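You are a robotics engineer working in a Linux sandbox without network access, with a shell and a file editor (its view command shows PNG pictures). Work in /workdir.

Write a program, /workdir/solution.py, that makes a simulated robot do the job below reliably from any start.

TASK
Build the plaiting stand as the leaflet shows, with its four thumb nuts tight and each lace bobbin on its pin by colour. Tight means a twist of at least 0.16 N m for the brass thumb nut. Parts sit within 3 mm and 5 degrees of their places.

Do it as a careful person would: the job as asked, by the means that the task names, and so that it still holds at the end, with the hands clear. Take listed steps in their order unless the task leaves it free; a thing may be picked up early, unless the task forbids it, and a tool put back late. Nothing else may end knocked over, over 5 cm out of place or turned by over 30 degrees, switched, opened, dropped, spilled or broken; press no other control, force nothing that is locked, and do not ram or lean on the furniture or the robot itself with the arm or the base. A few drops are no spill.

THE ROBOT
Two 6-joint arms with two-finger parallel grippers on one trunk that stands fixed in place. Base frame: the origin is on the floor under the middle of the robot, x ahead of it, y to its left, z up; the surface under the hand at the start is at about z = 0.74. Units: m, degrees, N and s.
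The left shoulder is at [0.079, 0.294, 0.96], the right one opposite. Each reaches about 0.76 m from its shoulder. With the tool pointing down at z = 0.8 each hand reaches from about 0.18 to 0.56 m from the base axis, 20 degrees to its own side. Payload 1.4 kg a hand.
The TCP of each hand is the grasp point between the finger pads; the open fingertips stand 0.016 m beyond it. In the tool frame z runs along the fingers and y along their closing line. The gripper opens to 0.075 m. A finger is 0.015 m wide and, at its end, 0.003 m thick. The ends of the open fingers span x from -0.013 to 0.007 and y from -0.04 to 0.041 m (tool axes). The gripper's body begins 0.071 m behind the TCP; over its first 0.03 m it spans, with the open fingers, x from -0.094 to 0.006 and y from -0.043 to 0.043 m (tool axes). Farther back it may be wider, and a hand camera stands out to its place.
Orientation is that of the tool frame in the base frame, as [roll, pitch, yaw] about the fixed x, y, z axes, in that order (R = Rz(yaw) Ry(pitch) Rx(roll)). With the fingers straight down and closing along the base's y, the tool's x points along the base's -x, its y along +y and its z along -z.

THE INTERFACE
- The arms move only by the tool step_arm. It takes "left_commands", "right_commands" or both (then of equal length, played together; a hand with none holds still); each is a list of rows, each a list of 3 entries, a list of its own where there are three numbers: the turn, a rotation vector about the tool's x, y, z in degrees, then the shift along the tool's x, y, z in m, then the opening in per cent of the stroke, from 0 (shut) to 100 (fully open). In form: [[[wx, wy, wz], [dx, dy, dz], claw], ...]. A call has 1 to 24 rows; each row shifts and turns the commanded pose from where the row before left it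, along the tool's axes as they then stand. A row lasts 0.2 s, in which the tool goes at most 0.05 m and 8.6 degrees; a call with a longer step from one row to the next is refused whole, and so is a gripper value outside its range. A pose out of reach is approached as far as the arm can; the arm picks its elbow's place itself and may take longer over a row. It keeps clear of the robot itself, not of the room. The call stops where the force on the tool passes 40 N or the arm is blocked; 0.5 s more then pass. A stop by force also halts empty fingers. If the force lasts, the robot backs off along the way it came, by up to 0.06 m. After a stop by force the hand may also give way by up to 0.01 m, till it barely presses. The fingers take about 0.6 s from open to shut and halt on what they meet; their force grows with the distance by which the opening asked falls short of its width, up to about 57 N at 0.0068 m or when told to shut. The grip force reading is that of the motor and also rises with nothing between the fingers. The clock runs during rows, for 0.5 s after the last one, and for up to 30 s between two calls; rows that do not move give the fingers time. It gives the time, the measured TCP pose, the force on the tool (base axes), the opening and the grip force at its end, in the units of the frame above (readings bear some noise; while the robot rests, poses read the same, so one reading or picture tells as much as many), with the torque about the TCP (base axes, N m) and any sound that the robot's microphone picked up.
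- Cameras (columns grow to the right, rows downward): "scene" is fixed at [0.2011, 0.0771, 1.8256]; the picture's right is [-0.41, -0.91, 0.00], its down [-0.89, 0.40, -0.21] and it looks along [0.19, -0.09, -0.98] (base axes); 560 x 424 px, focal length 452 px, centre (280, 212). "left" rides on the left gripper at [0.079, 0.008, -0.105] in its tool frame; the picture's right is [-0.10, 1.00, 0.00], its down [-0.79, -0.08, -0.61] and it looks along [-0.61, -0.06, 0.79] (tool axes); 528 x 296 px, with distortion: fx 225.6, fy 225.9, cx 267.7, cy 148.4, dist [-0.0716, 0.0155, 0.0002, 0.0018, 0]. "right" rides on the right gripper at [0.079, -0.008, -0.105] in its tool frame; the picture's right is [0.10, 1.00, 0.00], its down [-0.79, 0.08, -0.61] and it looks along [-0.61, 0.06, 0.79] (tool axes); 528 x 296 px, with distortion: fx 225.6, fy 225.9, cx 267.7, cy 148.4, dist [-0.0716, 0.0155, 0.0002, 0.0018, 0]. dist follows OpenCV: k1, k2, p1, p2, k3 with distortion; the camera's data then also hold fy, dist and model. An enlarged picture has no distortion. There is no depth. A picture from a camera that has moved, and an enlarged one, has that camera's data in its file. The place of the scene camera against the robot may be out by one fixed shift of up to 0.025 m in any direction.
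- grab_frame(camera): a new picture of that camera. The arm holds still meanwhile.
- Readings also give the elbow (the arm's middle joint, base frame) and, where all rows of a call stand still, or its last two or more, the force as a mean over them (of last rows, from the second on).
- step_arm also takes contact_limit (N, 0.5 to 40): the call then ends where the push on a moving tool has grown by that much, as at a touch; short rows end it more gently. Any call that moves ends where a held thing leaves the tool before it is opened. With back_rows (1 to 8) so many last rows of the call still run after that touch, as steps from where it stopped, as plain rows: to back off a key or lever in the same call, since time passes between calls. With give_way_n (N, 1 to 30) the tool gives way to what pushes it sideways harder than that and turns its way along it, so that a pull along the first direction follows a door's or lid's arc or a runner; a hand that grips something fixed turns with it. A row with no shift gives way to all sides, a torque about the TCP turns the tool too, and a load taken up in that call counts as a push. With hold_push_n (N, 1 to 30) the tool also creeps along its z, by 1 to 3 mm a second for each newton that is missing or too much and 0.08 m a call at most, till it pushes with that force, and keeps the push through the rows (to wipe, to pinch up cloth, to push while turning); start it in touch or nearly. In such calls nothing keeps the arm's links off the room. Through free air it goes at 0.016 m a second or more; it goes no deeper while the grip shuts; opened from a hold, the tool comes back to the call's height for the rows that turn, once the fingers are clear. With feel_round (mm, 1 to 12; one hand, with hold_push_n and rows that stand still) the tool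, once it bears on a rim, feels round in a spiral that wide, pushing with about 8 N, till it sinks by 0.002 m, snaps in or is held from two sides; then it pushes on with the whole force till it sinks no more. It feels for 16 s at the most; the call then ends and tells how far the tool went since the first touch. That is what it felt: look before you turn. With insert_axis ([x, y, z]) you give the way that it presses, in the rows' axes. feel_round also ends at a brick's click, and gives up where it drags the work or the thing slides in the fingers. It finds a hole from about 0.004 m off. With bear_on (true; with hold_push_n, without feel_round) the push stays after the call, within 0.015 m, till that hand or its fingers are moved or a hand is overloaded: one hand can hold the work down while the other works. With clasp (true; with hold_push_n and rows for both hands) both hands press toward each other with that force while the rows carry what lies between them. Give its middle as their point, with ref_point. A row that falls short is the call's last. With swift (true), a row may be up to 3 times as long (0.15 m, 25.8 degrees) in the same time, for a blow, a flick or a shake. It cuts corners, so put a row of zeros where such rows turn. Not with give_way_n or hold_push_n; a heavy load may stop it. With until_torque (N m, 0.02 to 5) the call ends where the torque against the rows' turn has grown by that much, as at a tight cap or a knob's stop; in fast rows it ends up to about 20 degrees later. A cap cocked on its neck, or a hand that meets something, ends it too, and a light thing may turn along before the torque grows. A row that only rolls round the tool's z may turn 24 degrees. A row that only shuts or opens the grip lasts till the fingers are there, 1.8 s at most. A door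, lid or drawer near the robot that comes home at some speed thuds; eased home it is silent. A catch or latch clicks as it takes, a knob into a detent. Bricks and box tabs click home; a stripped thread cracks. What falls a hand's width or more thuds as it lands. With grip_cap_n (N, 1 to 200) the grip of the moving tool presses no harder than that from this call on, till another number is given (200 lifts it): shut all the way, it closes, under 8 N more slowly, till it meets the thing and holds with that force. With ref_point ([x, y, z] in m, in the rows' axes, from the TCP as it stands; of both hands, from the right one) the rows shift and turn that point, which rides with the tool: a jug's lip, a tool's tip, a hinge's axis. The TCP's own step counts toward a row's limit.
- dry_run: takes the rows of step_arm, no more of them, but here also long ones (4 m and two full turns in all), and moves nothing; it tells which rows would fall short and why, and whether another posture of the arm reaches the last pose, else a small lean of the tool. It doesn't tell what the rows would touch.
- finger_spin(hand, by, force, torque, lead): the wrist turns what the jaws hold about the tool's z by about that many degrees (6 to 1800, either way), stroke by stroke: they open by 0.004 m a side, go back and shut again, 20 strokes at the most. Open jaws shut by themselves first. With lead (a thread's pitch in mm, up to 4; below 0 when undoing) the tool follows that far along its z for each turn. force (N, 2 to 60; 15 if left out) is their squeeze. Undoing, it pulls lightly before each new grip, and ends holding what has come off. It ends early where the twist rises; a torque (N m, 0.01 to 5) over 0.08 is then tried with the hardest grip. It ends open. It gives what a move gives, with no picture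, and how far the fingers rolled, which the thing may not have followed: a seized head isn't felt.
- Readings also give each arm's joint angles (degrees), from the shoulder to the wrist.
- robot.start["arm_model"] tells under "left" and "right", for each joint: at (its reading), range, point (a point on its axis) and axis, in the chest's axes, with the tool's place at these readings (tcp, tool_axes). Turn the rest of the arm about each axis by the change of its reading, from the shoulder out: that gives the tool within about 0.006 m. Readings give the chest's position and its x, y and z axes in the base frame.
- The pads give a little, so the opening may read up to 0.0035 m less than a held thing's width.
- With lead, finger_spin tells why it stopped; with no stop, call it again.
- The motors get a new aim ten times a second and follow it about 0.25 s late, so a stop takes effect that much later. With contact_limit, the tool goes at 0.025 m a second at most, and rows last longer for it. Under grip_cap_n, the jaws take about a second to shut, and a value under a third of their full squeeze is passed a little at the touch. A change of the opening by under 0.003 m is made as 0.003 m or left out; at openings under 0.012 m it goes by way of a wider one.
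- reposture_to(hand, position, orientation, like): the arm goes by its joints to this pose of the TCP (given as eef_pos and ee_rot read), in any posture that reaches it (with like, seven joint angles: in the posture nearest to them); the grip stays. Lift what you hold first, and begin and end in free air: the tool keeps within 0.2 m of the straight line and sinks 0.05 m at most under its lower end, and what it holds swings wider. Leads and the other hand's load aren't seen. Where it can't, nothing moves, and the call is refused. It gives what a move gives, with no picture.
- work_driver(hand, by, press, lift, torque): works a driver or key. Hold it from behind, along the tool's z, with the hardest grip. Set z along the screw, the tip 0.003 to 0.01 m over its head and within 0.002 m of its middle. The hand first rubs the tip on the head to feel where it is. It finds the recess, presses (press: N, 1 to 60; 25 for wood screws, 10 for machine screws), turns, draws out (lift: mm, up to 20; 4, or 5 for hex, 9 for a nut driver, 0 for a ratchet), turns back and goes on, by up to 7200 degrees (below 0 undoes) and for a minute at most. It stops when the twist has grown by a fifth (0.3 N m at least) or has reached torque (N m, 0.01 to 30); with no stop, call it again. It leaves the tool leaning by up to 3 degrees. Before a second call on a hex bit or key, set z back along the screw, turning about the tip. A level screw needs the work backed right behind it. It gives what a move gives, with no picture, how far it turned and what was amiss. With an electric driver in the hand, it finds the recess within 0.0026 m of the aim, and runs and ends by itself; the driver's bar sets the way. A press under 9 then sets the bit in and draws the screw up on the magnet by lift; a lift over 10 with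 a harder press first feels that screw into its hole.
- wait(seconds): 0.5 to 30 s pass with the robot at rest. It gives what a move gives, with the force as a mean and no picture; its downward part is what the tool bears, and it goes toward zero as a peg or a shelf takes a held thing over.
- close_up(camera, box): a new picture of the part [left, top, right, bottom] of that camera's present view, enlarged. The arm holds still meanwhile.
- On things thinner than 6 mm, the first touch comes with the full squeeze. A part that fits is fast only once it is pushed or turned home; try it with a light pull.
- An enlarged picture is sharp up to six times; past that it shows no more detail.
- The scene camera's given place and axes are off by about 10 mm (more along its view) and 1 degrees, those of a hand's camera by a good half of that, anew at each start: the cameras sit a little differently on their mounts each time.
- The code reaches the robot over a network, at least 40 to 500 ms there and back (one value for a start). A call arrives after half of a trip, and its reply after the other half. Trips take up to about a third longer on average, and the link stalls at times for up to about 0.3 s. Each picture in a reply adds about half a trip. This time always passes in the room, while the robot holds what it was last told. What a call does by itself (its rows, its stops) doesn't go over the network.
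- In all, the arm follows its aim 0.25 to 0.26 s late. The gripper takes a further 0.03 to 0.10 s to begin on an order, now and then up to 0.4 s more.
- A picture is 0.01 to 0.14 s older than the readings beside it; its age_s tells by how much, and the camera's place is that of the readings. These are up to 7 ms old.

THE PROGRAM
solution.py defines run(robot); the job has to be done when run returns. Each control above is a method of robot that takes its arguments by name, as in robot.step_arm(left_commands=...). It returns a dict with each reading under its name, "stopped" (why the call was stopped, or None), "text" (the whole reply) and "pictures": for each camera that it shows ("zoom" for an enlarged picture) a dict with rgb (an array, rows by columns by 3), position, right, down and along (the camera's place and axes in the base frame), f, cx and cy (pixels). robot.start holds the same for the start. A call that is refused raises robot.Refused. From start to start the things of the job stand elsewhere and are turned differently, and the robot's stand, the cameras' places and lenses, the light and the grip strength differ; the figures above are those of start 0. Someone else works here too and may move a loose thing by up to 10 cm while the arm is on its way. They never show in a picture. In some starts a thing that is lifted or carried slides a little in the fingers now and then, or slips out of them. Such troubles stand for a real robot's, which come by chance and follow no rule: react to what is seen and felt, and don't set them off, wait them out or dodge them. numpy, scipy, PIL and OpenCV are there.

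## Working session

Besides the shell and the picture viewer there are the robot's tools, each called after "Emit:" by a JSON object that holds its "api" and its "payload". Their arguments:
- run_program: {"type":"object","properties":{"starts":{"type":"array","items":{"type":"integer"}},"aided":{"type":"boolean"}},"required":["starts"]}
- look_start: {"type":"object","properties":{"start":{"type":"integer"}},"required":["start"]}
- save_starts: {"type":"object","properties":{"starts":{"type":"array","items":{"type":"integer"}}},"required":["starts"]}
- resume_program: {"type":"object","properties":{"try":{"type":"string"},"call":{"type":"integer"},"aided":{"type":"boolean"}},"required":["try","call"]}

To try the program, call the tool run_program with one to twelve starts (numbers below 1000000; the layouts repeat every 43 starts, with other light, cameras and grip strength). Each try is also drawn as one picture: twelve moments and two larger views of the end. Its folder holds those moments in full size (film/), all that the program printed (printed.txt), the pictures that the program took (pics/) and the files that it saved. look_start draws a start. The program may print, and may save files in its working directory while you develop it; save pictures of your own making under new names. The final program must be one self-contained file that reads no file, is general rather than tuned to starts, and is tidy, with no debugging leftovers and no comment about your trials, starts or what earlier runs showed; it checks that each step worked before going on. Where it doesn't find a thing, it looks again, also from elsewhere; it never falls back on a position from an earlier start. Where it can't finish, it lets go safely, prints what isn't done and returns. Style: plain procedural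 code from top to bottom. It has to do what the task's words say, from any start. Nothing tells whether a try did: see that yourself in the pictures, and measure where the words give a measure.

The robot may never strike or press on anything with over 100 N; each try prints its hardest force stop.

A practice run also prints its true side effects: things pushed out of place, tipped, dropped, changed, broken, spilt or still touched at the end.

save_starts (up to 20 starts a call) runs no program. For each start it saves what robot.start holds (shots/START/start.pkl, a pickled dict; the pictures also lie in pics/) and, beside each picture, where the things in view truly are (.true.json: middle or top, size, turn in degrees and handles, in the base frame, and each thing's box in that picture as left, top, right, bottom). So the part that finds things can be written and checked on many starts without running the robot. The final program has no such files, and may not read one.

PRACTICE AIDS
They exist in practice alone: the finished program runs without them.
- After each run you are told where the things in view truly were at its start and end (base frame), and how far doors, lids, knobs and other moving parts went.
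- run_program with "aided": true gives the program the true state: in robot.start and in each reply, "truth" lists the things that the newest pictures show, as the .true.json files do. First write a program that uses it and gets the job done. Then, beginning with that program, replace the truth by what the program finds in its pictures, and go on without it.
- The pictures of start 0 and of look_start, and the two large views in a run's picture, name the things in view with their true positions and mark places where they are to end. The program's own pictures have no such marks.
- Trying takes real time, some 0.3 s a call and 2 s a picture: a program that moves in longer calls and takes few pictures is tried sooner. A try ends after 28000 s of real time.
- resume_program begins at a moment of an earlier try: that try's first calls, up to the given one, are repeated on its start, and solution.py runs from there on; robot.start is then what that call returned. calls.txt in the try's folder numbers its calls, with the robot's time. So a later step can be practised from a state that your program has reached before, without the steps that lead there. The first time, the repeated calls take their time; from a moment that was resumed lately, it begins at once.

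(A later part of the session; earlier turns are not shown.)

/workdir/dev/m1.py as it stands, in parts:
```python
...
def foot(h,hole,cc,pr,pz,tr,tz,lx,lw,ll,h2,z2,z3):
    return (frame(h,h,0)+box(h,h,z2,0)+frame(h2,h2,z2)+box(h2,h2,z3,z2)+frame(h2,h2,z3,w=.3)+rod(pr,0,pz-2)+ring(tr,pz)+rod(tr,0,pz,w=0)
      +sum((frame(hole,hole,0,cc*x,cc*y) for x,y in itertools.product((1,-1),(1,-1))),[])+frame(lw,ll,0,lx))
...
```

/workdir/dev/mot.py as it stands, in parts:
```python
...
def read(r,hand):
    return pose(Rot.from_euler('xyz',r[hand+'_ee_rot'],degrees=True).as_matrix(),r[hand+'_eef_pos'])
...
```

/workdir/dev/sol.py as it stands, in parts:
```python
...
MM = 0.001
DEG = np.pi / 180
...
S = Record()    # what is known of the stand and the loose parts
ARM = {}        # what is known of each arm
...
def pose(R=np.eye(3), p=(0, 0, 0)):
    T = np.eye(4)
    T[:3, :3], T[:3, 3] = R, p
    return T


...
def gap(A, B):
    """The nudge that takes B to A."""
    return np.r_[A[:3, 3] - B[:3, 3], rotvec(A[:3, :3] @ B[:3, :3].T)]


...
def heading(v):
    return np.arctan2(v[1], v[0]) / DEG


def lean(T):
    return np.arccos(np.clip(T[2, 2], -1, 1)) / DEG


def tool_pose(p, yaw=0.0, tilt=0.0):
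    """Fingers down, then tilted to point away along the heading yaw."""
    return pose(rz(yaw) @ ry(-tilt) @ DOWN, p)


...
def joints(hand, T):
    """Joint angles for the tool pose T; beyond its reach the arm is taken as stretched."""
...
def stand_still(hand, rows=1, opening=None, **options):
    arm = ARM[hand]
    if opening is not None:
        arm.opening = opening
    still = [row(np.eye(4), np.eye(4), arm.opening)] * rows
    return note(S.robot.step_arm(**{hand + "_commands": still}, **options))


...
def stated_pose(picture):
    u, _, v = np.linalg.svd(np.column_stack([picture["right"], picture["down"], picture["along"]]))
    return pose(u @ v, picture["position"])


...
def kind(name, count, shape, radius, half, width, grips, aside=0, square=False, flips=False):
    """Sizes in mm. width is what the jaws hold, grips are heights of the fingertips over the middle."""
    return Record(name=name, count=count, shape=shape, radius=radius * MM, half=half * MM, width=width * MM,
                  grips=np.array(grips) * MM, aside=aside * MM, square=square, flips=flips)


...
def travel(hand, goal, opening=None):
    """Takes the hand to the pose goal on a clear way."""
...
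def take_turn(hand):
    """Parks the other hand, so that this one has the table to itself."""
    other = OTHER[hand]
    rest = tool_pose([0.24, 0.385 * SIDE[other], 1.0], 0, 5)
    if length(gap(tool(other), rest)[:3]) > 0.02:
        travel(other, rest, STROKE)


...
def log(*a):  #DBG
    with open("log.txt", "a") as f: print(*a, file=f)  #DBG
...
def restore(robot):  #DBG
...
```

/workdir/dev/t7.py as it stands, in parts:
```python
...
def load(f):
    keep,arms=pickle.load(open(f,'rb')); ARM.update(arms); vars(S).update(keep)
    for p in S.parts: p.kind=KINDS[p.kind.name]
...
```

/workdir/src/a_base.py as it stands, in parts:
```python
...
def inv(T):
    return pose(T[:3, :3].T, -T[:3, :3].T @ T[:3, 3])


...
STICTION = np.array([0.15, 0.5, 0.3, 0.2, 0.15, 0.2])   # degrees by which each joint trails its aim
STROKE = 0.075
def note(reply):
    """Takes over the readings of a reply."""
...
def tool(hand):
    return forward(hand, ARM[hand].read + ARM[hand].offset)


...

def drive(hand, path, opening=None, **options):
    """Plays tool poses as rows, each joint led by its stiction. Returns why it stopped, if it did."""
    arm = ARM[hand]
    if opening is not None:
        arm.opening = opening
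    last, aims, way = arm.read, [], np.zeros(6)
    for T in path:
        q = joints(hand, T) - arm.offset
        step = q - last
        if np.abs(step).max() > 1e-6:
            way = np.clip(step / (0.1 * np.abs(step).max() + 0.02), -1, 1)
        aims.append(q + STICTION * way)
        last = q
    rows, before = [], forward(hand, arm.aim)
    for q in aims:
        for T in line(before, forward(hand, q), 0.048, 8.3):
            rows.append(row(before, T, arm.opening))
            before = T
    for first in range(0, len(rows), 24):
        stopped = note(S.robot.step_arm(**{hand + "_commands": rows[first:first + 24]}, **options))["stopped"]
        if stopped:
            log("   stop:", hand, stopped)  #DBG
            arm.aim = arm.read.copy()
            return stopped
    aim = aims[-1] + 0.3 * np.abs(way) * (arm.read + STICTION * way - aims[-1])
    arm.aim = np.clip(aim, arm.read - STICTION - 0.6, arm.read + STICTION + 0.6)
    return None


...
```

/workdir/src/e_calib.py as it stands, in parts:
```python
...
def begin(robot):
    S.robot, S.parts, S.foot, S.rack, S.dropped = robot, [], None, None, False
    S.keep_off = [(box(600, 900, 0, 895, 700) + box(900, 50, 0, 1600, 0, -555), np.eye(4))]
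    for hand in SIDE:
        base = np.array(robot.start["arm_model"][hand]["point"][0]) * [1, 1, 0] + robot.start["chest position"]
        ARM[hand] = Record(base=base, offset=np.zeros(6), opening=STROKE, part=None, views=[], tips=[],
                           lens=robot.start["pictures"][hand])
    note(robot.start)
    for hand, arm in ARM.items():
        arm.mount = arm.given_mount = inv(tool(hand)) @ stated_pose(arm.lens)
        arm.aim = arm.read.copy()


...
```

```bash
cd /workdir/src; cat dbg.py build.py exp/c1.py exp/prep.py exp/c5.py; cat ../dev/t7.py; cat ../dev/sheet.py; ls /workdir/runs; ls /workdir/start0 /workdir/start0/pics
```

```text
import os, pickle, time  #DBG
np.set_printoptions(precision=4, suppress=True, linewidth=200)  #DBG
SHOWN = [0]  #DBG
def log(*a):  #DBG
    with open("log.txt", "a") as f: print(*a, file=f)  #DBG
def overlay(pic, items, others=(), scale=1):  #DBG
    im = cv2.resize(np.clip(pic.img, 0, 255).astype(np.uint8), None, fx=scale, fy=scale, interpolation=cv2.INTER_CUBIC)  #DBG
    for k, (m, T) in enumerate(items):  #DBG
        rest = [it for j, it in enumerate(items) if j != k]  #DBG
        for u, v in visible(m, T, pic, 5, rest + list(others) + pic.hands)[1]:  #DBG
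            cv2.circle(im, (int(((u + .5) * scale - .5) * 16), int(((v + .5) * scale - .5) * 16)), 8, [(0, 255, 255), (255, 0, 255), (0, 255, 0)][k % 3], -1, cv2.LINE_AA, 4)  #DBG
    return im  #DBG
def show(tag, pics, items, others=()):  #DBG
    os.makedirs("dbg", exist_ok=True); SHOWN[0] += 1  #DBG
    cv2.imwrite(f"dbg/{SHOWN[0]:03d}_{tag}.jpg", np.hstack([overlay(p, items, others) for p in pics])[..., ::-1], [cv2.IMWRITE_JPEG_QUALITY, 90])  #DBG
    pickle.dump(dict(pics=[{**vars(p), "img": p.img.astype(np.uint8), "fields": {}} for p in pics], items=items, others=list(others)), open(f"dbg/{SHOWN[0]:03d}_{tag}.pkl", "wb"))  #DBG
    log(f"   [{SHOWN[0]:03d}_{tag} t={S.reply['time_s']}]")  #DBG
class Counted:  #DBG
    def __init__(self, robot, n=0): self.robot, self.n, self.start, self.Refused = robot, n, robot.start, robot.Refused  #DBG
    def __getattr__(self, name):  #DBG
        def call(**k):  #DBG
            self.n += 1; return getattr(self.robot, name)(**k)  #DBG
        return call  #DBG
def checkpoint(name):  #DBG
    os.makedirs("ck", exist_ok=True); note(S.robot.wait(seconds=0.5))  #DBG
    keep = {k: v for k, v in vars(S).items() if k not in ("robot", "pics")}  #DBG
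    pickle.dump((keep, ARM), open(f"ck/{S.robot.n}_{name}.pkl", "wb")); log(f"== checkpoint {name}: call {S.robot.n} t={S.reply['time_s']}")  #DBG
def restore(robot):  #DBG
    if "arm_model" in robot.start and robot.start["time_s"] == 0: return False  #DBG
    import glob  #DBG
    for f in sorted(glob.glob("/workdir/runs/*/ck/*.pkl"), key=os.path.getmtime, reverse=True):  #DBG
        keep, arms = pickle.load(open(f, "rb"))  #DBG
        if abs(keep["reply"]["time_s"] - robot.start["time_s"]) < 0.35 and np.allclose([keep["reply"][h + "_eef_pos"] for h in SIDE], [robot.start[h + "_eef_pos"] for h in SIDE], atol=4e-4):  #DBG
            vars(S).update(keep); ARM.update(arms); S.robot = Counted(robot, int(os.path.basename(f).split("_")[0])); S.pics = []  #DBG
            for p in S.parts: p.kind = KINDS[p.kind.name]  #DBG
            note(robot.start); log("restored", f); return True  #DBG
    raise RuntimeError("no checkpoint for this moment")  #DBG
import sys,glob,os
os.chdir('/workdir/src')
files=sorted(glob.glob('[a-z]_*.py'))
final='final' in sys.argv
src=''.join(open(f).read() for f in files)
extra=[a for a in sys.argv[1:] if a.endswith('.py')]
if final: src=''.join(l for l in src.splitlines(True) if '#DBG' not in l)
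else: src+='\n\n'+open('dbg.py').read()+''.join('\n\n'+open(e).read() for e in extra)
compile(src,'solution.py','exec')
open('/workdir/solution.py','w').write(src)
if not final: open('/workdir/dev/sol.py','w').write(src)
print(len(src.splitlines()),'lines')
def state(hand,goal,tag):
    r=S.reply; log(tag,'t',r['time_s'],'off',(gap(in_hand(hand),goal)/np.repeat([MM,DEG],3)).round(1),'F',r[hand+'_force'],'gap',r[hand+'_finger_gap'],r['stopped'])
def run(robot):
    restore(robot)
    st=SEATS[0]
    t0=time.time()
    plans=[(plan_move(p,p.T,[place_of(st)],st.lead+0.02),p) for p in loose('weight')]
    log('plan time',time.time()-t0)
    plan,part=min(plans,key=lambda x:x[0].cost); hand=plan.hand; arm=ARM[hand]
    inspect(part,plan); take(part,plan)
    X=inv(place_of(st))@plan.goal
    travel(hand,shift(z=st.lead+0.018)@plan.goal@inv(arm.hold))
    Q=sight(hand,st)@X
    checkpoint('hover')
    at=lambda z,dx=0: shift(dx,0,st.lead+z)@Q
    glide(hand,at(0.002,0.004)@inv(arm.hold),0.004); state(hand,at(0),'above')
    settle(hand,at(0.002,0.004)@inv(arm.hold),0.7*MM,1*MM); state(hand,at(0),'settled')
    R=tool(hand)[:3,:3]
    for i in range(8):
        note(S.robot.step_arm(**{hand+'_commands':[[[0,0,0],(R.T@[0,0,-0.0015]).tolist(),0]]})); state(hand,at(0),f'down {1.5*(i+1)}')
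    note(S.robot.wait(seconds=2)); state(hand,at(0),'wait')
    for i in range(4):
        note(S.robot.step_arm(**{hand+'_commands':[[[0,0,0],(R.T@[0,0,0.003]).tolist(),0]]})); state(hand,at(0),f'up {3*(i+1)}')
    arm.aim=arm.read.copy()
    settle(hand,at(0.002,0.0035)@inv(arm.hold),0.7*MM,1*MM); state(hand,at(0),'settled')
    r=stand_still(hand,5,hold_push_n=8,feel_round=4,insert_axis=(tool(hand)[:3,:3].T@-UP).tolist()); state(hand,at(0),'felt'); log(r['text'][:700])
    arm.aim=arm.read.copy()
    sight(hand,st)
def run(robot):
    begin(Counted(robot))
    calibrate()
    survey()
    for p in S.parts: log(p.kind.name,(p.T[:3,3]/MM).round(),round(lean(p.T)),None if p.tint is None else p.tint.round())
    checkpoint('survey')
def run(robot):
    restore(robot)
    hand='left'; arm=ARM[hand]
    glide(hand,shift(z=0.01)@tool(hand),0.01)
    cur=[arm.aim.copy()]; q0=arm.aim.copy(); p0=forward(hand,q0)
    def go(qs,tag):
        rows=[]
        for q in qs: rows.append(row(forward(hand,cur[0]),forward(hand,q),0)); cur[0]=np.array(q)
        t=S.reply['time_s']; r=note(S.robot.step_arm(**{hand+'_commands':rows}))
        log(f"{tag:5s} {r['time_s']-t:.1f}",' '.join(f"{x:4.0f}" for x in 100*(arm.read-cur[0])),'|',' '.join(f"{x:.1f}" for x in np.delete(r[hand+'_joint angles'],2)),'|',' '.join(f"{x:4.1f}" for x in gap(forward(hand,arm.read),p0)[:3]/MM))
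    E=np.eye(6)
    for i in range(2): go([q0]*10,'zero')
    for i in range(4): go([q0+a*E[4] for a in (-2,-2,0,0)],'j5')
    for i in range(5): go([q0+a*E[3] for a in (-2,-2,0,0)],'j4')
    for i in range(5): go([q0+a*E[3] for a in (1.5,-1.3,1.1,-.9,.7,-.5,0)],'j4d')
    for i in range(4): go([q0+a*E[3] for a in (-2,-2,0,0)],'j4')
    for i in range(4): go([q0+a*E[1] for a in (-3,-3,-3,-2,-1,0,0)],'j2')
    for i in range(4): go([q0+a*E[2] for a in (-3,-3,-3,-2,-1,0,0)],'j3')
    for i in range(4): go([q0+a*(E[1]+E[2]+E[3]) for a in (-2,-3,-3,-2.5,-2,-1.5,-1,-.5,0,0)],'234')
from shapefit import *
import glob,sol
sol.log=print
def load(f):
    keep,arms=pickle.load(open(f,'rb')); ARM.update(arms); vars(S).update(keep)
    for p in S.parts: p.kind=KINDS[p.kind.name]
if __name__=='__main__':
  load(glob.glob(f'/workdir/runs/011_start{sys.argv[1]}/ck/*')[0])
  todo=list(SEATS)
  for name in ('weight','leg','top','nut','guide','bobbin'):
    seats=[s for s in SEATS if s.kind.name==name]
    if name!='weight': seats.sort(key=lambda s:-min(length(place_of(s)[:2,3]-a.base[:2]) for a in ARM.values()))
    for st in seats:
        t0=time.time(); part=loose(name)[0]
        plan=plan_move(part,part.T,[place_of(st)],st.lead+0.02)
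        if plan is None: print('NO PLAN',name,part.T[:3,3],place_of(st)[:3,3])
        part.seat=st; part.T=place_of(st)
    print(round(time.time()-t0,1),'s')
import sys,pickle,cv2,numpy as np
def sheet(out,files,cols=3,scale=1.0):
    ims=[]
    for f in files:
        for p in pickle.load(open(f,'rb'))['pics']: ims.append(cv2.resize(p['img'],None,fx=scale,fy=scale,interpolation=cv2.INTER_CUBIC))
    while len(ims)%cols: ims.append(0*ims[0])
    cv2.imwrite(out,np.vstack([np.hstack(ims[i:i+cols]) for i in range(0,len(ims),cols)])[...,::-1])
if __name__=='__main__': sheet(sys.argv[1],sys.argv[4:],int(sys.argv[2]),float(sys.argv[3]))
002_start1
003_start1
004_start1
005_start0
005_start1
005_start13
006_start13
006_start17
006_start9
007_start17
007_start19
008_start19
009_start17
010_start11
010_start19
010_start2
010_start3
010_start4
010_start6
010_start7
011_start17
011_start7
012_start17
013_start17
014_start17
015_start17
016_start17
017_start17
/workdir/start0:
pics

/workdir/start0/pics:
000_left.json
000_left.png
000_right.json
000_right.png
000_scene.json
000_scene.png
```

View /workdir/start0/pics/000_scene.png

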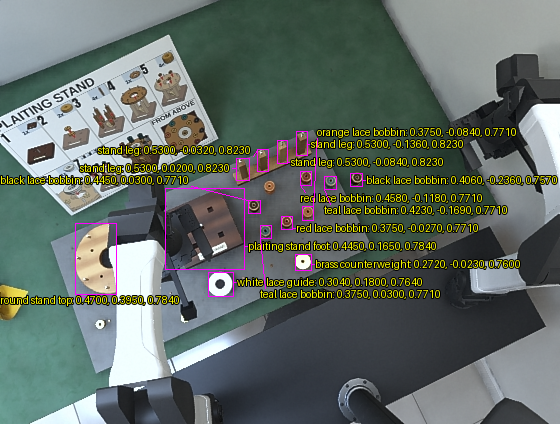

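```bash
cd /workdir/runs; cat 013_start17/log.txt; ls 013_start17 013_start17/dbg; cat 013_start17/calls.txt | tail -25 | cut -c1-200
```

```text
restored /workdir/runs/011_start17/ck/69_survey.pkl
plan weight left tilt 10 cost 0.3 yaws -60 -31
plan weight left tilt 10 cost 1.1 yaws -75 -31
plan time 0.11905956268310547
   still moving left [-0.3  1.1 -0.3]
inspect weight 0.83 [ 0.   3.2  2.1 -0.2 -0.   0. ]
   [001_inspect_weight t=130.6]
   at grip [ 0.7 -0.2 -0.4  0.   0.2  0.1]
   closed 0.0363 54.9 [-0.2 -0.1 -0.   0.  -0.  -0. ]
   still moving left [-0.2  0.9 -0.2]
   stand 0.86 [-0.25  0.69  1.9   0.01 -0.04  0.1 ]
   [002_stand t=142.7]
   hold 0.89 [-0.55  0.08 -1.25  0.12  0.14 -0.02]
   mate 0.0 [0. 0. 0.]
   [003_sight t=142.7]
== checkpoint hover: call 82 t=144.8
above t 146.8 off [ 3.4 -1.   3.4 -0.2  0.  -0. ] F [-0.4, -0.7, -1.2] gap 0.0363 None
settled t 147.7 off [ 4.1  0.1  2.8 -0.1 -0.  -0.1] F [-1.3, 0.6, -1.2] gap 0.0363 None
down 1.5 t 148.5 off [ 5.3 -0.9  2.  -0.3 -0.2 -0.1] F [0.3, -0.9, -0.8] gap 0.0363 None
down 3.0 t 149.4 off [ 6.3 -1.8  1.6 -0.4 -0.4 -0.1] F [-1.1, -0.2, -0.9] gap 0.0363 None
down 4.5 t 150.2 off [ 7.1 -2.3  1.4 -0.5 -0.5 -0.2] F [-0.2, 0.1, -0.1] gap 0.0363 None
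down 6.0 t 151.1 off [ 7.5 -3.   0.7 -0.6 -0.7 -0.2] F [1.0, 0.4, 0.1] gap 0.0363 None
down 7.5 t 151.9 off [ 7.6 -2.4 -0.6 -0.6 -0.7 -0.2] F [0.0, -0.6, 0.7] gap 0.0363 None
down 9.0 t 152.8 off [ 7.6 -2.4 -0.7 -0.6 -0.7 -0.2] F [-0.9, -0.3, 1.2] gap 0.0363 None
down 10.5 t 153.7 off [ 7.5 -2.6 -0.7 -0.6 -0.7 -0.2] F [0.8, 0.2, 2.6] gap 0.0363 None
down 12.0 t 154.5 off [ 7.5 -2.7 -0.7 -0.6 -0.7 -0.2] F [1.7, -1.1, 4.9] gap 0.0363 None
wait t 157.2 off [ 7.5 -2.7 -0.7 -0.6 -0.7 -0.2] F [1.5, -1.0, 4.2] gap 0.0363 None
up 3 t 158.0 off [ 7.7 -2.3 -0.5 -0.6 -0.7 -0.2] F [0.7, -0.3, 1.9] gap 0.0363 None
up 6 t 158.9 off [ 7.6 -2.4 -0.5 -0.6 -0.7 -0.2] F [0.5, -1.0, 0.8] gap 0.0363 None
up 9 t 159.7 off [ 7.6 -2.4 -0.3 -0.6 -0.7 -0.2] F [-0.7, -0.2, 0.4] gap 0.0363 None
up 12 t 160.6 off [ 7.1 -1.4 -0.  -0.5 -0.5 -0.2] F [0.4, -0.3, -1.6] gap 0.0363 None
settled t 164.9 off [2.3 1.2 0.5 0.2 0.5 0.1] F [0.0, 1.0, -1.4] gap 0.0363 None
felt t 183.0 off [ 5.8 -2.5 -1.6 -0.5 -2.3 -0.1] F [-1.2, 1.6, 7.1] gap 0.0363 None
time_s: 183.0
left_eef_pos: [0.4459, 0.0615, 0.8332]
left_ee_rot: [-179.5, 13.5, 155.1]
left_force: [-1.2, 1.6, 7.1]
left_mean force: [-1.11, 0.63, 7.32]
left_moment: [0.01, 0.08, -0.04]
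left_finger_gap: 0.0363
left_grip_force: 55.2
left_joint angles: [31.5, 42.9, 0.0, 78.5, 45.1, 91.0, 6.4]
left_elbow: [0.2301, 0.1959, 1.1529]
right_eef_pos: [0.2437, -0.3908, 1.0019]
right_ee_rot: [-177.8, 6.3, 177.5]
right_force: [0.9, 0.8, 0.0]
right_mean force: [0.35, -0.09, 0.08]
right_moment: [0.01, 0.02, 0.01]
right_finger_gap: 0.075
right_grip_force: 0.0
right_joint angles: [-22.2, -11.6, 0.0, 109.2, 75.7, 89.9, -19.6]
right_elbow: [0.0289, -0.2868, 1.2189]
left joints allow a turn about the tool's z
   still moving left [-0.4  0.4 -0.5]
   stand 0.87 [-1.76 -1.79 -2.14  0.02  0.08 -0.18]
   [004_stand t=183.0]
   hold 0.9 [-0.06  0.01  0.05  0.11  1.02 -0.02]
   mate 0.0 [0. 0. 0.]
   [005_sight t=183.0]
013_start17:
calls.txt
ck
dbg
film
film.png
log.txt
pics
printed.txt
solution.py

013_start17/dbg:
001_inspect_weight.jpg
001_inspect_weight.pkl
002_stand.jpg
002_stand.pkl
003_sight.jpg
003_sight.pkl
004_stand.jpg
004_stand.pkl
005_sight.jpg
005_sight.pkl
82 144.8 s wait
83 146.8 s step_arm
84 147.7 s step_arm
85 148.5 s step_arm
86 149.4 s step_arm
87 150.2 s step_arm
88 151.1 s step_arm
89 151.9 s step_arm
90 152.8 s step_arm
91 153.7 s step_arm
92 154.5 s step_arm
93 157.2 s wait
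94 158.0 s step_arm
95 158.9 s step_arm
96 159.7 s step_arm
97 160.6 s step_arm
98 161.5 s step_arm
99 162.3 s step_arm
100 163.2 s step_arm
101 164.1 s step_arm
102 164.9 s step_arm
103 183.0 s step_arm
104 183.2 s close_up
105 183.4 s close_up
106 183.8 s close_up
```

```bash
cd /workdir; python3 dev/sheet.py /tmp/a.png 2 1.3 runs/013_start17/dbg/00{2,3,4,5}_*.pkl
```

```text
(no output)
```

View /tmp/a.png

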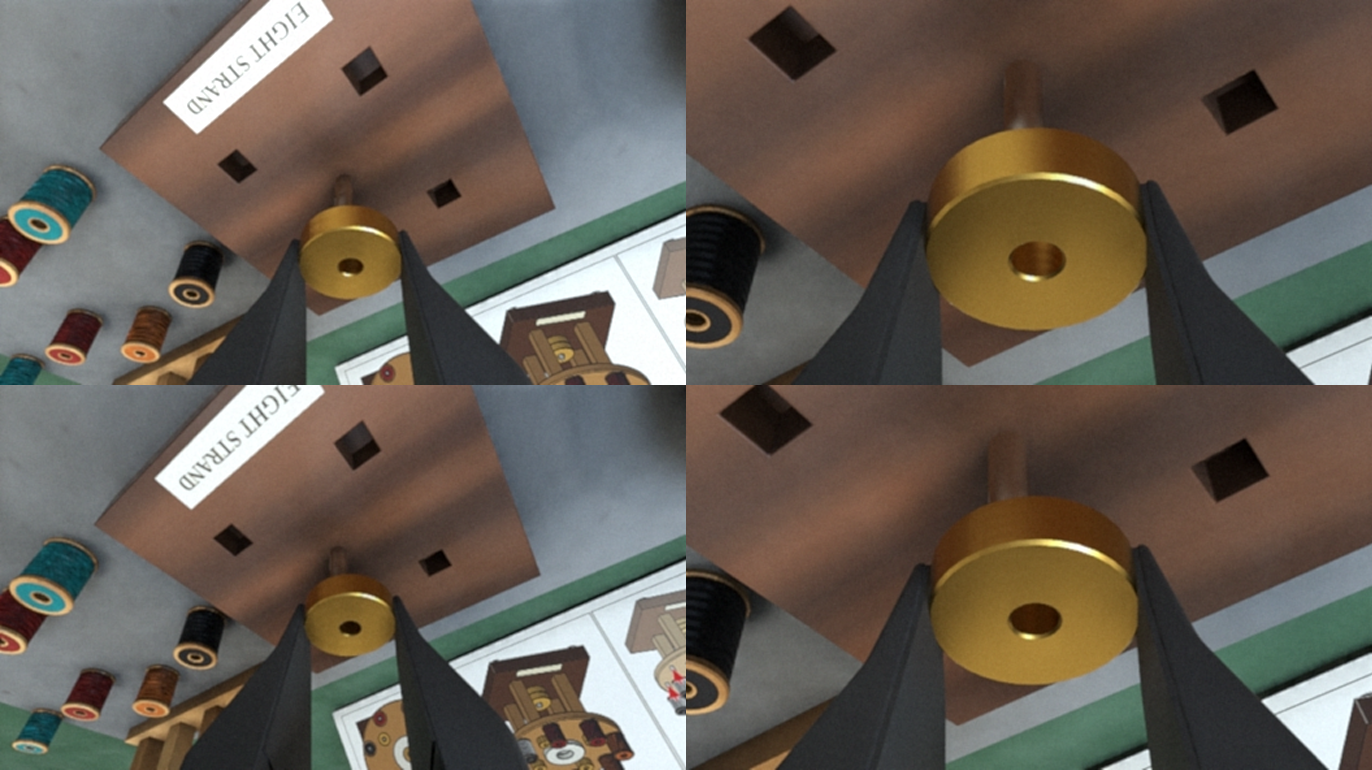

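```bash
cd /workdir/dev; cat shapefit.py | head -30; python3 - <<'E'
import sys; sys.argv=['x']
from t7 import *
for f in ('/workdir/runs/011_start17/ck/69_survey.pkl','/workdir/runs/011_start7/ck/66_survey.pkl'):
    load(f)
    for h,a in ARM.items(): print(h,(a.given_mount[:3,3]/MM).round(2), a.given_mount[:3,:3].round(4).tolist(), a.offset.round(2))
    print(S.foot[:3,3],heading(S.foot[:3,0]))
    for p in S.parts: print(p.kind.name,(p.T[:3,3]/MM).round(),round(lean(p.T)),end='; ')
    print()
E
cat /workdir/runs/013_start17/pics/*.json | head -c 1200; ls /workdir/runs/013_start17/pics
```

```text
import sys,pickle; sys.path.insert(0,'/workdir/dev')
from sol import *
def loadpics(*files):
    out=[]
    for f in files:
        for p in pickle.load(open(f,'rb'))['pics']:
            r=Record(**p); r.img=r.img.astype(np.float32); r.fields={}; out.append(r)
    return out
def shapefit(fn,par,fixed,pics,T,reaches=(8,6,4,3,3,2,2,2),reach0=0.012,pd=(2,2,2,0.25,0.25,0.25),sym=True):
    """per picture pose; shared params"""
    par=dict(par); names=[k for k in par if k not in fixed]
    Ts=[locate(fn(**par),T,[p],[10,10,10,.5,.5,.01 if sym else 5],reach0)[0] for p in pics]
    for reach in reaches:
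        n=len(names); N=n+6*len(pics); H=np.zeros((N,N)); b=np.zeros(N); ssq=[]
        mean=nudge(T,np.mean([gap(t,T) for t in Ts],0))
        for i,(pic,t) in enumerate(zip(pics,Ts)):
            eye=act(inv(t),pic.eye[:3,3]); step=3*length(eye)/pic.f
            sh=fn(**par); P,D,W=outline(sh,eye,step); X=act(t,P); uv=pixels(pic,X)
            ok=inside(pic,uv)&~hidden(sh,eye,P,-0.15*MM)&unhidden(pic,X,pic.hands)
            tt=pixels(pic,X+1e-4*D@t[:3,:3].T)-uv; nn=np.column_stack([-tt[:,1],tt[:,0]]); nn/=np.linalg.norm(nn,axis=1)[:,None]+1e-9
            J=np.zeros((len(P),N))
            for j,k in enumerate(names):
                P2=outline(fn(**{**par,k:par[k]+1e-5}),eye,step)[0]
                if len(P2)==len(P): J[:,j]=((pixels(pic,act(t,P2))-uv)*nn).sum(1)/1e-5
            for j in range(6):
                d=np.zeros(6); d[j]=1e-6; J[:,n+6*i+j]=((pixels(pic,act(nudge(t,d),P))-uv)*nn).sum(1)/1e-6*(MM if j<3 else DEG)
            off,clear=find_edges(pic,uv[ok],nn[ok],reach); J=J[ok]
            w=W[ok]*clear/(1+(off/max(reach/2,1))**2)**2/max(reach/2,1)**2
            H+=J.T@(J*w[:,None]); b+=J.T@(w*off); ssq.append(round(float((W[ok]*clear*np.exp(-.5*off**2)).sum()/W[ok].sum()),2))
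            s=slice(n+6*i,n+6*i+6); tr=np.array(pd,float)**-2; H[s,s]+=np.diag(tr)
left [  78.39    8.95 -105.04] [[-0.0984, -0.7865, -0.6097], [0.9951, -0.0773, -0.0608], [0.0007, -0.6127, 0.7903]] [ 0.61 -0.27  0.67  0.8   0.1  -5.06]
right [  78.89   -7.34 -105.58] [[0.0978, -0.7867, -0.6095], [0.9952, 0.0772, 0.06], [-0.0002, -0.6125, 0.7905]] [-0.43 -0.01  0.87  1.32 -1.8  -2.87]
[0.4362 0.0656 0.7847] -0.5384965238933748
leg [521. -82. 823.] 0; leg [ 521. -134.  823.] 0; leg [ 520. -186.  823.] 0; leg [ 520. -238.  823.] 0; top [462. 297. 774.] 0; guide [289. 124. 764.] 0; weight [310. -99. 760.] 0; weight [248. -50. 760.] 0; bobbin [ 383. -336.  757.] 0; bobbin [ 364. -129.  771.] 0; bobbin [ 433. -186.  771.] 0; bobbin [ 437. -290.  771.] 0; bobbin [365. -72. 771.] 0; bobbin [443. -57. 771.] 0; bobbin [ 464. -141.  771.] 0; bobbin [ 340. -175.  771.] 0; nut [247. 220. 760.] 0; nut [326. 358. 760.] 0; nut [326. 306. 760.] 0; nut [326. 202. 760.] 0; 
left [  79.72    6.82 -105.05] [[-0.0976, -0.7858, -0.6107], [0.9952, -0.0774, -0.0595], [-0.0005, -0.6136, 0.7896]] [ 0.41 -0.01  0.68  2.97  2.96  2.43]
right [  79.32   -8.28 -105.31] [[0.0977, -0.7858, -0.6107], [0.9952, 0.077, 0.0601], [-0.0002, -0.6137, 0.7895]] [ 0.27 -0.61  1.44  1.2  -0.27  1.68]
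[0.5329 0.0187 0.7847] 0.16685333366876245
leg [ 619. -127.  823.] 0; leg [ 619. -179.  823.] 0; leg [ 619. -231.  823.] 0; leg [ 619. -283.  823.] 0; top [556. 253. 774.] 1; guide [385.  77. 764.] 0; weight [ 402. -101.  760.] 0; weight [411.  -9. 760.] 0; bobbin [ 445. -326.  771.] 0; bobbin [ 566. -222.  771.] 0; bobbin [ 552. -277.  771.] 0; bobbin [ 445. -192.  771.] 0; bobbin [ 533. -118.  771.] 0; bobbin [ 463. -118.  771.] 0; bobbin [ 533. -175.  771.] 0; bobbin [ 464. -232.  771.] 0; nut [395. 354. 760.] 0; nut [419. 259. 760.] 0; nut [382. 153. 760.] 0; nut [328. 112. 760.] 0; 
{"position": [0.266, -0.0142, 0.9031], "right": [0.8647, 0.5022, -0.002], "down": [0.3295, -0.5644, 0.757], "along": [0.3791, -0.6552, -0.6535], "f": 287.4, "cx": 266.7, "cy": 204.3, "age_s": 0.125}{"position": [0.266, -0.0142, 0.9031], "right": [0.8647, 0.5022, -0.002], "down": [0.3295, -0.5644, 0.7569], "along": [0.379, -0.6552, -0.6535], "f": 287.4, "cx": 266.7, "cy": 204.3, "age_s": 0.12}{"position": [0.266, -0.0142, 0.9031], "right": [0.8647, 0.5022, -0.002], "down": [0.3295, -0.5644, 0.7569], "along": [0.379, -0.6552, -0.6536], "f": 818.4, "cx": 269.1, "cy": 322.7, "age_s": 0.106}{"position": [0.3577, 0.1162, 0.9369], "right": [0.5056, 0.8627, -0.0021], "down": [0.5751, -0.3352, 0.7463], "along": [0.6432, -0.3786, -0.6656], "f": 301.7, "cx": 265.9, "cy": 208.9, "age_s": 0.098}{"position": [0.3577, 0.1162, 0.937], "right": [0.5056, 0.8627, -0.0021], "down": [0.575, -0.3352, 0.7463], "along": [0.6432, -0.3786, -0.6656], "f": 301.7, "cx": 265.9, "cy": 208.9, "age_s": 0.117}{"position": [0.3577, 0.1162, 0.937], "right": [0.5056, 0.8627, -0.0021], "down": [0.575, -0.3352, 0.7463], "along": [0.6432, -0.3786, -0.6656], "f": 653.2, "cx": 262.2, "cy": 208.4, "age_s": 0.106}{"position"088_zoom.json
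088_zoom.png
089_zoom.json
089_zoom.png
090_zoom.json
090_zoom.png
098_zoom.json
098_zoom.png
099_zoom.json
099_zoom.png
100_zoom.json
100_zoom.png
126_zoom.json
126_zoom.png
127_zoom.json
127_zoom.png
128_zoom.json
128_zoom.png
```

```bash
cd /workdir/src; python3 - <<'E'
import re
s=open('e_calib.py').read()
s=s.replace('''        ARM[hand] = Record(base=base, offset=np.zeros(6), opening=STROKE, part=None, views=[], tips=[],
                           lens=robot.start["pictures"][hand])
    note(robot.start)
    for hand, arm in ARM.items():
        arm.mount = arm.given_mount = inv(tool(hand)) @ stated_pose(arm.lens)
''','''        ARM[hand] = Record(base=base, offset=np.zeros(6), opening=STROKE, part=None, views=[], tips=[])
    note(robot.wait(seconds=1.5))
    for hand, arm in ARM.items():
        arm.lens = robot.grab_frame(camera=hand)["pictures"][hand]
        arm.mount = arm.given_mount = inv(tool(hand)) @ stated_pose(arm.lens)
        log("given mount", (arm.mount[:3, 3] / MM).round(2))  #DBG
''')
open('e_calib.py','w').write(s)
s=open('a_base.py').read()
s=s.replace('''def drive(hand, path, opening=None, **options):
    """Plays tool poses as rows, each joint led by its stiction. Returns why it stopped, if it did."""''','''def drive(hand, path, opening=None, free=True, **options):
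    """Plays tool poses as rows, each joint led by its stiction. Returns why it stopped, if it did.

    A move through free air also tells how far the arm rests from its aim."""''')
s=s.replace('''    aim = aims[-1] + 0.3 * np.abs(way) * (arm.read + STICTION * way - aims[-1])
    arm.aim = np.clip(aim, arm.read - STICTION - 0.6, arm.read + STICTION + 0.6)
''','''    arm.aim = aims[-1]
    if free:
        aim = arm.aim + 0.3 * np.abs(way) * (arm.read + STICTION * way - arm.aim)
        arm.aim = np.clip(aim, arm.read - STICTION - 0.6, arm.read + STICTION + 0.6)
''')
open('a_base.py','w').write(s)
E
python3 build.py exp/prep.py
```

```text
1355 lines
```

Emit:
{"api": "run_program", "payload": {"starts": [17,7]}}

```text
start 17: the program ran to its end; ended at 125 s after 73 calls; force stops 0; side effects: none; picture: runs/018_start17/film.png
truly, at the start (base frame, m): plaiting stand foot middle [0.445, 0.065, 0.784], turned -90.0 degrees; brass counterweight middle [0.259, -0.048, 0.76], turned 125.0 degrees; brass counterweight middle [0.322, -0.097, 0.76], turned -17.0 degrees; stand leg middle [0.53, -0.08, 0.823], turned -90.0 degrees; stand leg middle [0.53, -0.132, 0.823], turned -90.0 degrees; stand leg middle [0.53, -0.184, 0.823], turned -90.0 degrees; stand leg middle [0.53, -0.236, 0.823], turned -90.0 degrees; round stand top middle [0.47, 0.295, 0.784], turned -90.0 degrees; white lace guide middle [0.3, 0.12, 0.764], turned -90.0 degrees; red lace bobbin middle [0.375, -0.127, 0.771], turned -90.0 degrees; red lace bobbin middle [0.445, -0.184, 0.771], turned -90.0 degrees; black lace bobbin middle [0.454, -0.054, 0.771], turned 41.0 degrees; black lace bobbin middle [0.395, -0.335, 0.757], turned 179.0 degrees; teal lace bobbin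 middle [0.449, -0.288, 0.771], turned 92.0 degrees; teal lace bobbin middle [0.375, -0.07, 0.771], turned -90.0 degrees; orange lace bobbin middle [0.351, -0.173, 0.771], turned 96.0 degrees
truly, at the end (base frame, m): plaiting stand foot middle [0.445, 0.065, 0.784], turned -90.0 degrees; brass counterweight middle [0.259, -0.048, 0.76], turned 125.0 degrees; brass counterweight middle [0.322, -0.097, 0.76], turned -17.0 degrees; stand leg middle [0.53, -0.08, 0.823], turned -90.0 degrees; stand leg middle [0.53, -0.132, 0.823], turned -90.0 degrees; stand leg middle [0.53, -0.184, 0.823], turned -90.0 degrees; stand leg middle [0.53, -0.236, 0.823], turned -90.0 degrees; round stand top middle [0.47, 0.295, 0.784], turned -90.0 degrees; white lace guide middle [0.3, 0.12, 0.764], turned -90.0 degrees; red lace bobbin middle [0.375, -0.127, 0.771], turned -90.0 degrees; red lace bobbin middle [0.445, -0.184, 0.771], turned -90.0 degrees; black lace bobbin middle [0.454, -0.054, 0.771], turned 41.0 degrees; black lace bobbin middle [0.395, -0.335, 0.757], turned 179.0 degrees; teal lace bobbin middle [0.449, -0.288, 0.771], turned 92.0 degrees; teal lace bobbin middle [0.375, -0.07, 0.771], turned -90.0 degrees; orange lace bobbin middle [0.351, -0.173, 0.771], turned 96.0 degrees

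start 7: the program ran to its end; ended at 124 s after 68 calls; force stops 0; side effects: none; picture: runs/018_start7/film.png
truly, at the start (base frame, m): plaiting stand foot middle [0.545, 0.015, 0.784], turned -90.0 degrees; brass counterweight middle [0.425, -0.012, 0.76], turned -118.0 degrees; brass counterweight middle [0.417, -0.102, 0.76], turned 0.0 degrees; stand leg middle [0.63, -0.13, 0.823], turned -90.0 degrees; stand leg middle [0.63, -0.182, 0.823], turned -90.0 degrees; stand leg middle [0.63, -0.234, 0.823], turned -90.0 degrees; stand leg middle [0.63, -0.286, 0.823], turned -90.0 degrees; round stand top middle [0.57, 0.245, 0.784], turned -90.0 degrees; white lace guide middle [0.4, 0.07, 0.764], turned -90.0 degrees; red lace bobbin middle [0.46, -0.194, 0.771], turned 1.0 degrees; red lace bobbin middle [0.578, -0.225, 0.771], turned 129.0 degrees; black lace bobbin middle [0.545, -0.12, 0.771], turned -90.0 degrees; black lace bobbin middle [0.458, -0.328, 0.771], turned -173.0 degrees; teal lace bobbin middle [0.564, -0.28, 0.771], turned 56.0 degrees; teal lace bobbin middle [0.475, -0.12, 0.771], turned -90.0 degrees; orange lace bobbin middle [0.475, -0.234, 0.771], turned -90.0 degrees
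truly, at the end (base frame, m): plaiting stand foot middle [0.545, 0.015, 0.784], turned -90.0 degrees; brass counterweight middle [0.425, -0.012, 0.76], turned -118.0 degrees; brass counterweight middle [0.417, -0.102, 0.76], turned 0.0 degrees; stand leg middle [0.63, -0.13, 0.823], turned -90.0 degrees; stand leg middle [0.63, -0.182, 0.823], turned -90.0 degrees; stand leg middle [0.63, -0.234, 0.823], turned -90.0 degrees; stand leg middle [0.63, -0.286, 0.823], turned -90.0 degrees; round stand top middle [0.57, 0.245, 0.784], turned -90.0 degrees; white lace guide middle [0.4, 0.07, 0.764], turned -90.0 degrees; red lace bobbin middle [0.46, -0.194, 0.771], turned 1.0 degrees; red lace bobbin middle [0.578, -0.225, 0.771], turned 129.0 degrees; black lace bobbin middle [0.545, -0.12, 0.771], turned -90.0 degrees; black lace bobbin middle [0.458, -0.328, 0.771], turned -173.0 degrees; teal lace bobbin middle [0.564, -0.28, 0.771], turned 56.0 degrees; teal lace bobbin middle [0.475, -0.12, 0.771], turned -90.0 degrees; orange lace bobbin middle [0.475, -0.234, 0.771], turned -90.0 degrees
```

```bash
cd /workdir/runs; grep -h -E "given|still|rms|checkpoint|^left|^right" 018_start17/log.txt 018_start7/log.txt | cut -c1-220
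```

```text
given mount [  78.4     8.81 -105.04]
given mount [  78.99   -7.24 -105.58]
   still moving left [-0.4  0.5 -0.5]
   still moving left [-0.6  0.7 -0.2]
   still moving left [ 0.7 -0.5 -0.8]
   still moving left [-0.5  0.4 -0.3]
   still moving left [-0.5  1.3 -1. ]
   still moving left [-0.5  1.7 -0.2]
   still moving right [0.6 0.4 0.1]
   still moving right [ 0.7 -0.2 -0.1]
left rms [0.62 0.98 0.77 0.17 0.06 0.15]
right rms [0.92 0.81 0.64 0.06 0.13 0.13]
left [ 0.57 -0.3   0.7   0.81  0.09 -5.07] [ 6.89 -1.59 -1.57  0.17 -0.47  0.09] [array([-0.3,  0. ,  0.1]), array([-0.2,  0.1,  0.1]), array([-0.2,  0. , -0. ])]
right [-0.41  0.08  0.74  1.36 -1.85 -2.95] [-0.41 -5.68  2.17 -0.16 -0.48 -0.15] [array([-0. ,  0.1,  0.1]), array([-0.1,  0.1,  0.1]), array([-0. ,  0.1,  0. ])]
   still moving left [-0.7  0.8 -0.4]
   still moving left [ 0.5 -0.4 -0. ]
== checkpoint survey: call 73 t=125.1
given mount [  79.82    6.82 -105.05]
given mount [  79.32   -8.18 -105.31]
   still moving left [ 0.3 -0.5 -0.3]
   still moving left [ 0.6 -1.4 -0.1]
   still moving left [ 0.6 -1.3  0. ]
   still moving left [ 0.4 -0.5  0.1]
left rms [0.85 1.11 0.78 0.12 0.08 0.12]
right rms [0.9  0.78 0.78 0.09 0.07 0.09]
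left [ 0.23 -0.05  0.76  2.92  2.95  2.33] [ 1.47 -0.39 -6.33 -0.1   0.26  0.17] [array([-0.1, -0.1,  0.1]), array([-0.1, -0.1,  0. ]), array([-0.1, -0.1,  0.1])]
right [ 0.34 -0.13  0.67  1.51 -0.28  1.56] [ 1.11  0.44 -4.37  0.1   0.03  0.  ] [array([-0.1, -0. ,  0.1]), array([-0.1,  0. ,  0.1]), array([-0.1,  0. ,  0.1])]
   still moving left [ 0.4 -0.7 -0.3]
== checkpoint survey: call 68 t=124.2
```

```bash
cd /workdir/src; cat > exp/d1.py <<'E'
def rd(r,hand): return pose(Rotation.from_euler("xyz", r[hand + "_ee_rot"], degrees=True).as_matrix(), r[hand + "_eef_pos"])
def run(robot):
    restore(robot)
    hand='left'; arm=ARM[hand]
    u=np.repeat([MM,DEG],3)
    for p,yaw,tilt in (((0.40,0.10,0.90),-30,10),((0.30,-0.05,0.88),-60,10),((0.45,0.3,0.92),0,30)):
        take_turn(hand); travel(hand,tool_pose(p,yaw,tilt))
        A=rd(S.reply,hand)
        for i in range(2):
            r=S.robot.close_up(camera=hand,box=[200,100,328,172]); 
            if i==0: log([k for k in r], r['text'][:200])
            log('pic',(gap(stated_pose(r['pictures']['zoom'])@inv(arm.given_mount),A)/u).round(2))
            r=S.robot.wait(seconds=0.5); log('wait',(gap(rd(r,hand),A)/u).round(2), np.delete(r[hand+'_joint angles'],2)-joints(hand,rd(r,hand)).round(2))
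        r=stand_still(hand); log('still',(gap(rd(r,hand),A)/u).round(2), list(r['pictures']))
E
python3 build.py exp/d1.py
```

```text
1363 lines
```

Emit:
{"api": "resume_program", "payload": {"try": "018_start17", "call": 73}}

```text
start 17: the program ran to its end; ended at 145 s after 18 calls; force stops 0; side effects: none; picture: runs/019_start17/film.png
truly, at the start (base frame, m): plaiting stand foot middle [0.445, 0.065, 0.784], turned -90.0 degrees; brass counterweight middle [0.259, -0.048, 0.76], turned 125.0 degrees; brass counterweight middle [0.322, -0.097, 0.76], turned -17.0 degrees; stand leg middle [0.53, -0.08, 0.823], turned -90.0 degrees; stand leg middle [0.53, -0.132, 0.823], turned -90.0 degrees; stand leg middle [0.53, -0.184, 0.823], turned -90.0 degrees; stand leg middle [0.53, -0.236, 0.823], turned -90.0 degrees; round stand top middle [0.47, 0.295, 0.784], turned -90.0 degrees; white lace guide middle [0.3, 0.12, 0.764], turned -90.0 degrees; red lace bobbin middle [0.375, -0.127, 0.771], turned -90.0 degrees; red lace bobbin middle [0.445, -0.184, 0.771], turned -90.0 degrees; black lace bobbin middle [0.454, -0.054, 0.771], turned 41.0 degrees; black lace bobbin middle [0.395, -0.335, 0.757], turned 179.0 degrees; teal lace bobbin middle [0.449, -0.288, 0.771], turned 92.0 degrees; teal lace bobbin middle [0.375, -0.07, 0.771], turned -90.0 degrees; orange lace bobbin middle [0.351, -0.173, 0.771], turned 96.0 degrees
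truly, at the end (base frame, m): plaiting stand foot middle [0.445, 0.065, 0.784], turned -90.0 degrees; brass counterweight middle [0.259, -0.048, 0.76], turned 125.0 degrees; brass counterweight middle [0.322, -0.097, 0.76], turned -17.0 degrees; stand leg middle [0.53, -0.08, 0.823], turned -90.0 degrees; stand leg middle [0.53, -0.132, 0.823], turned -90.0 degrees; stand leg middle [0.53, -0.184, 0.823], turned -90.0 degrees; stand leg middle [0.53, -0.236, 0.823], turned -90.0 degrees; round stand top middle [0.47, 0.295, 0.784], turned -90.0 degrees; white lace guide middle [0.3, 0.12, 0.764], turned -90.0 degrees; red lace bobbin middle [0.375, -0.127, 0.771], turned -90.0 degrees; red lace bobbin middle [0.445, -0.184, 0.771], turned -90.0 degrees; black lace bobbin middle [0.454, -0.054, 0.771], turned 41.0 degrees; black lace bobbin middle [0.395, -0.335, 0.757], turned 179.0 degrees; teal lace bobbin middle [0.449, -0.288, 0.771], turned 92.0 degrees; teal lace bobbin middle [0.375, -0.07, 0.771], turned -90.0 degrees; orange lace bobbin middle [0.351, -0.173, 0.771], turned 96.0 degrees
```

```bash
cd /workdir/runs; cat 019*/log.txt | cut -c1-400
```

```text
restored /workdir/runs/018_start17/ck/73_survey.pkl
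['stopped', 'text', '4.08 times; it has an f, cx and cy of its own', 'pictures'] 4.08 times; it has an f, cx and cy of its own
pic [-0.26  0.45 -0.36  0.06  0.   -0.02]
wait [ 0.  -0.1  0.   0.   0.   0. ] [-0.01  0.03 -0.05  0.    0.04 -0.01]
pic [-0.25  0.33 -0.34  0.06 -0.01 -0.03]
wait [ 0.1 -0.2  0.   0.   0.   0. ] [-0.02  0.    0.   -0.02  0.03 -0.01]
still [ 0.1 -0.2  0.   0.   0.   0. ] []
['stopped', 'text', '4.08 times; it has an f, cx and cy of its own', 'pictures'] 4.08 times; it has an f, cx and cy of its own
pic [-0.37  0.74 -0.58  0.06 -0.03 -0.06]
wait [0. 0. 0. 0. 0. 0.] [ 0.02  0.07 -0.05 -0.01  0.05 -0.06]
pic [-0.38  0.74 -0.59  0.07 -0.03 -0.06]
wait [ 0.   0.  -0.1  0.   0.   0. ] [ 0.02  0.07 -0.07  0.01  0.05 -0.06]
still [ 0.   0.  -0.1  0.   0.   0. ] []
['stopped', 'text', '4.08 times; it has an f, cx and cy of its own', 'pictures'] 4.08 times; it has an f, cx and cy of its own
pic [ 0.31 -0.34 -0.33  0.02  0.03 -0.09]
wait [0.  0.1 0.  0.  0.  0. ] [ 0.05 -0.06  0.01 -0.03 -0.01  0.06]
pic [ 0.32 -0.33 -0.21  0.02  0.02 -0.08]
wait [0.  0.1 0.  0.  0.  0. ] [ 0.05 -0.06  0.01 -0.03 -0.01  0.06]
still [-0.1  0.1  0.   0.   0.   0. ] []
```

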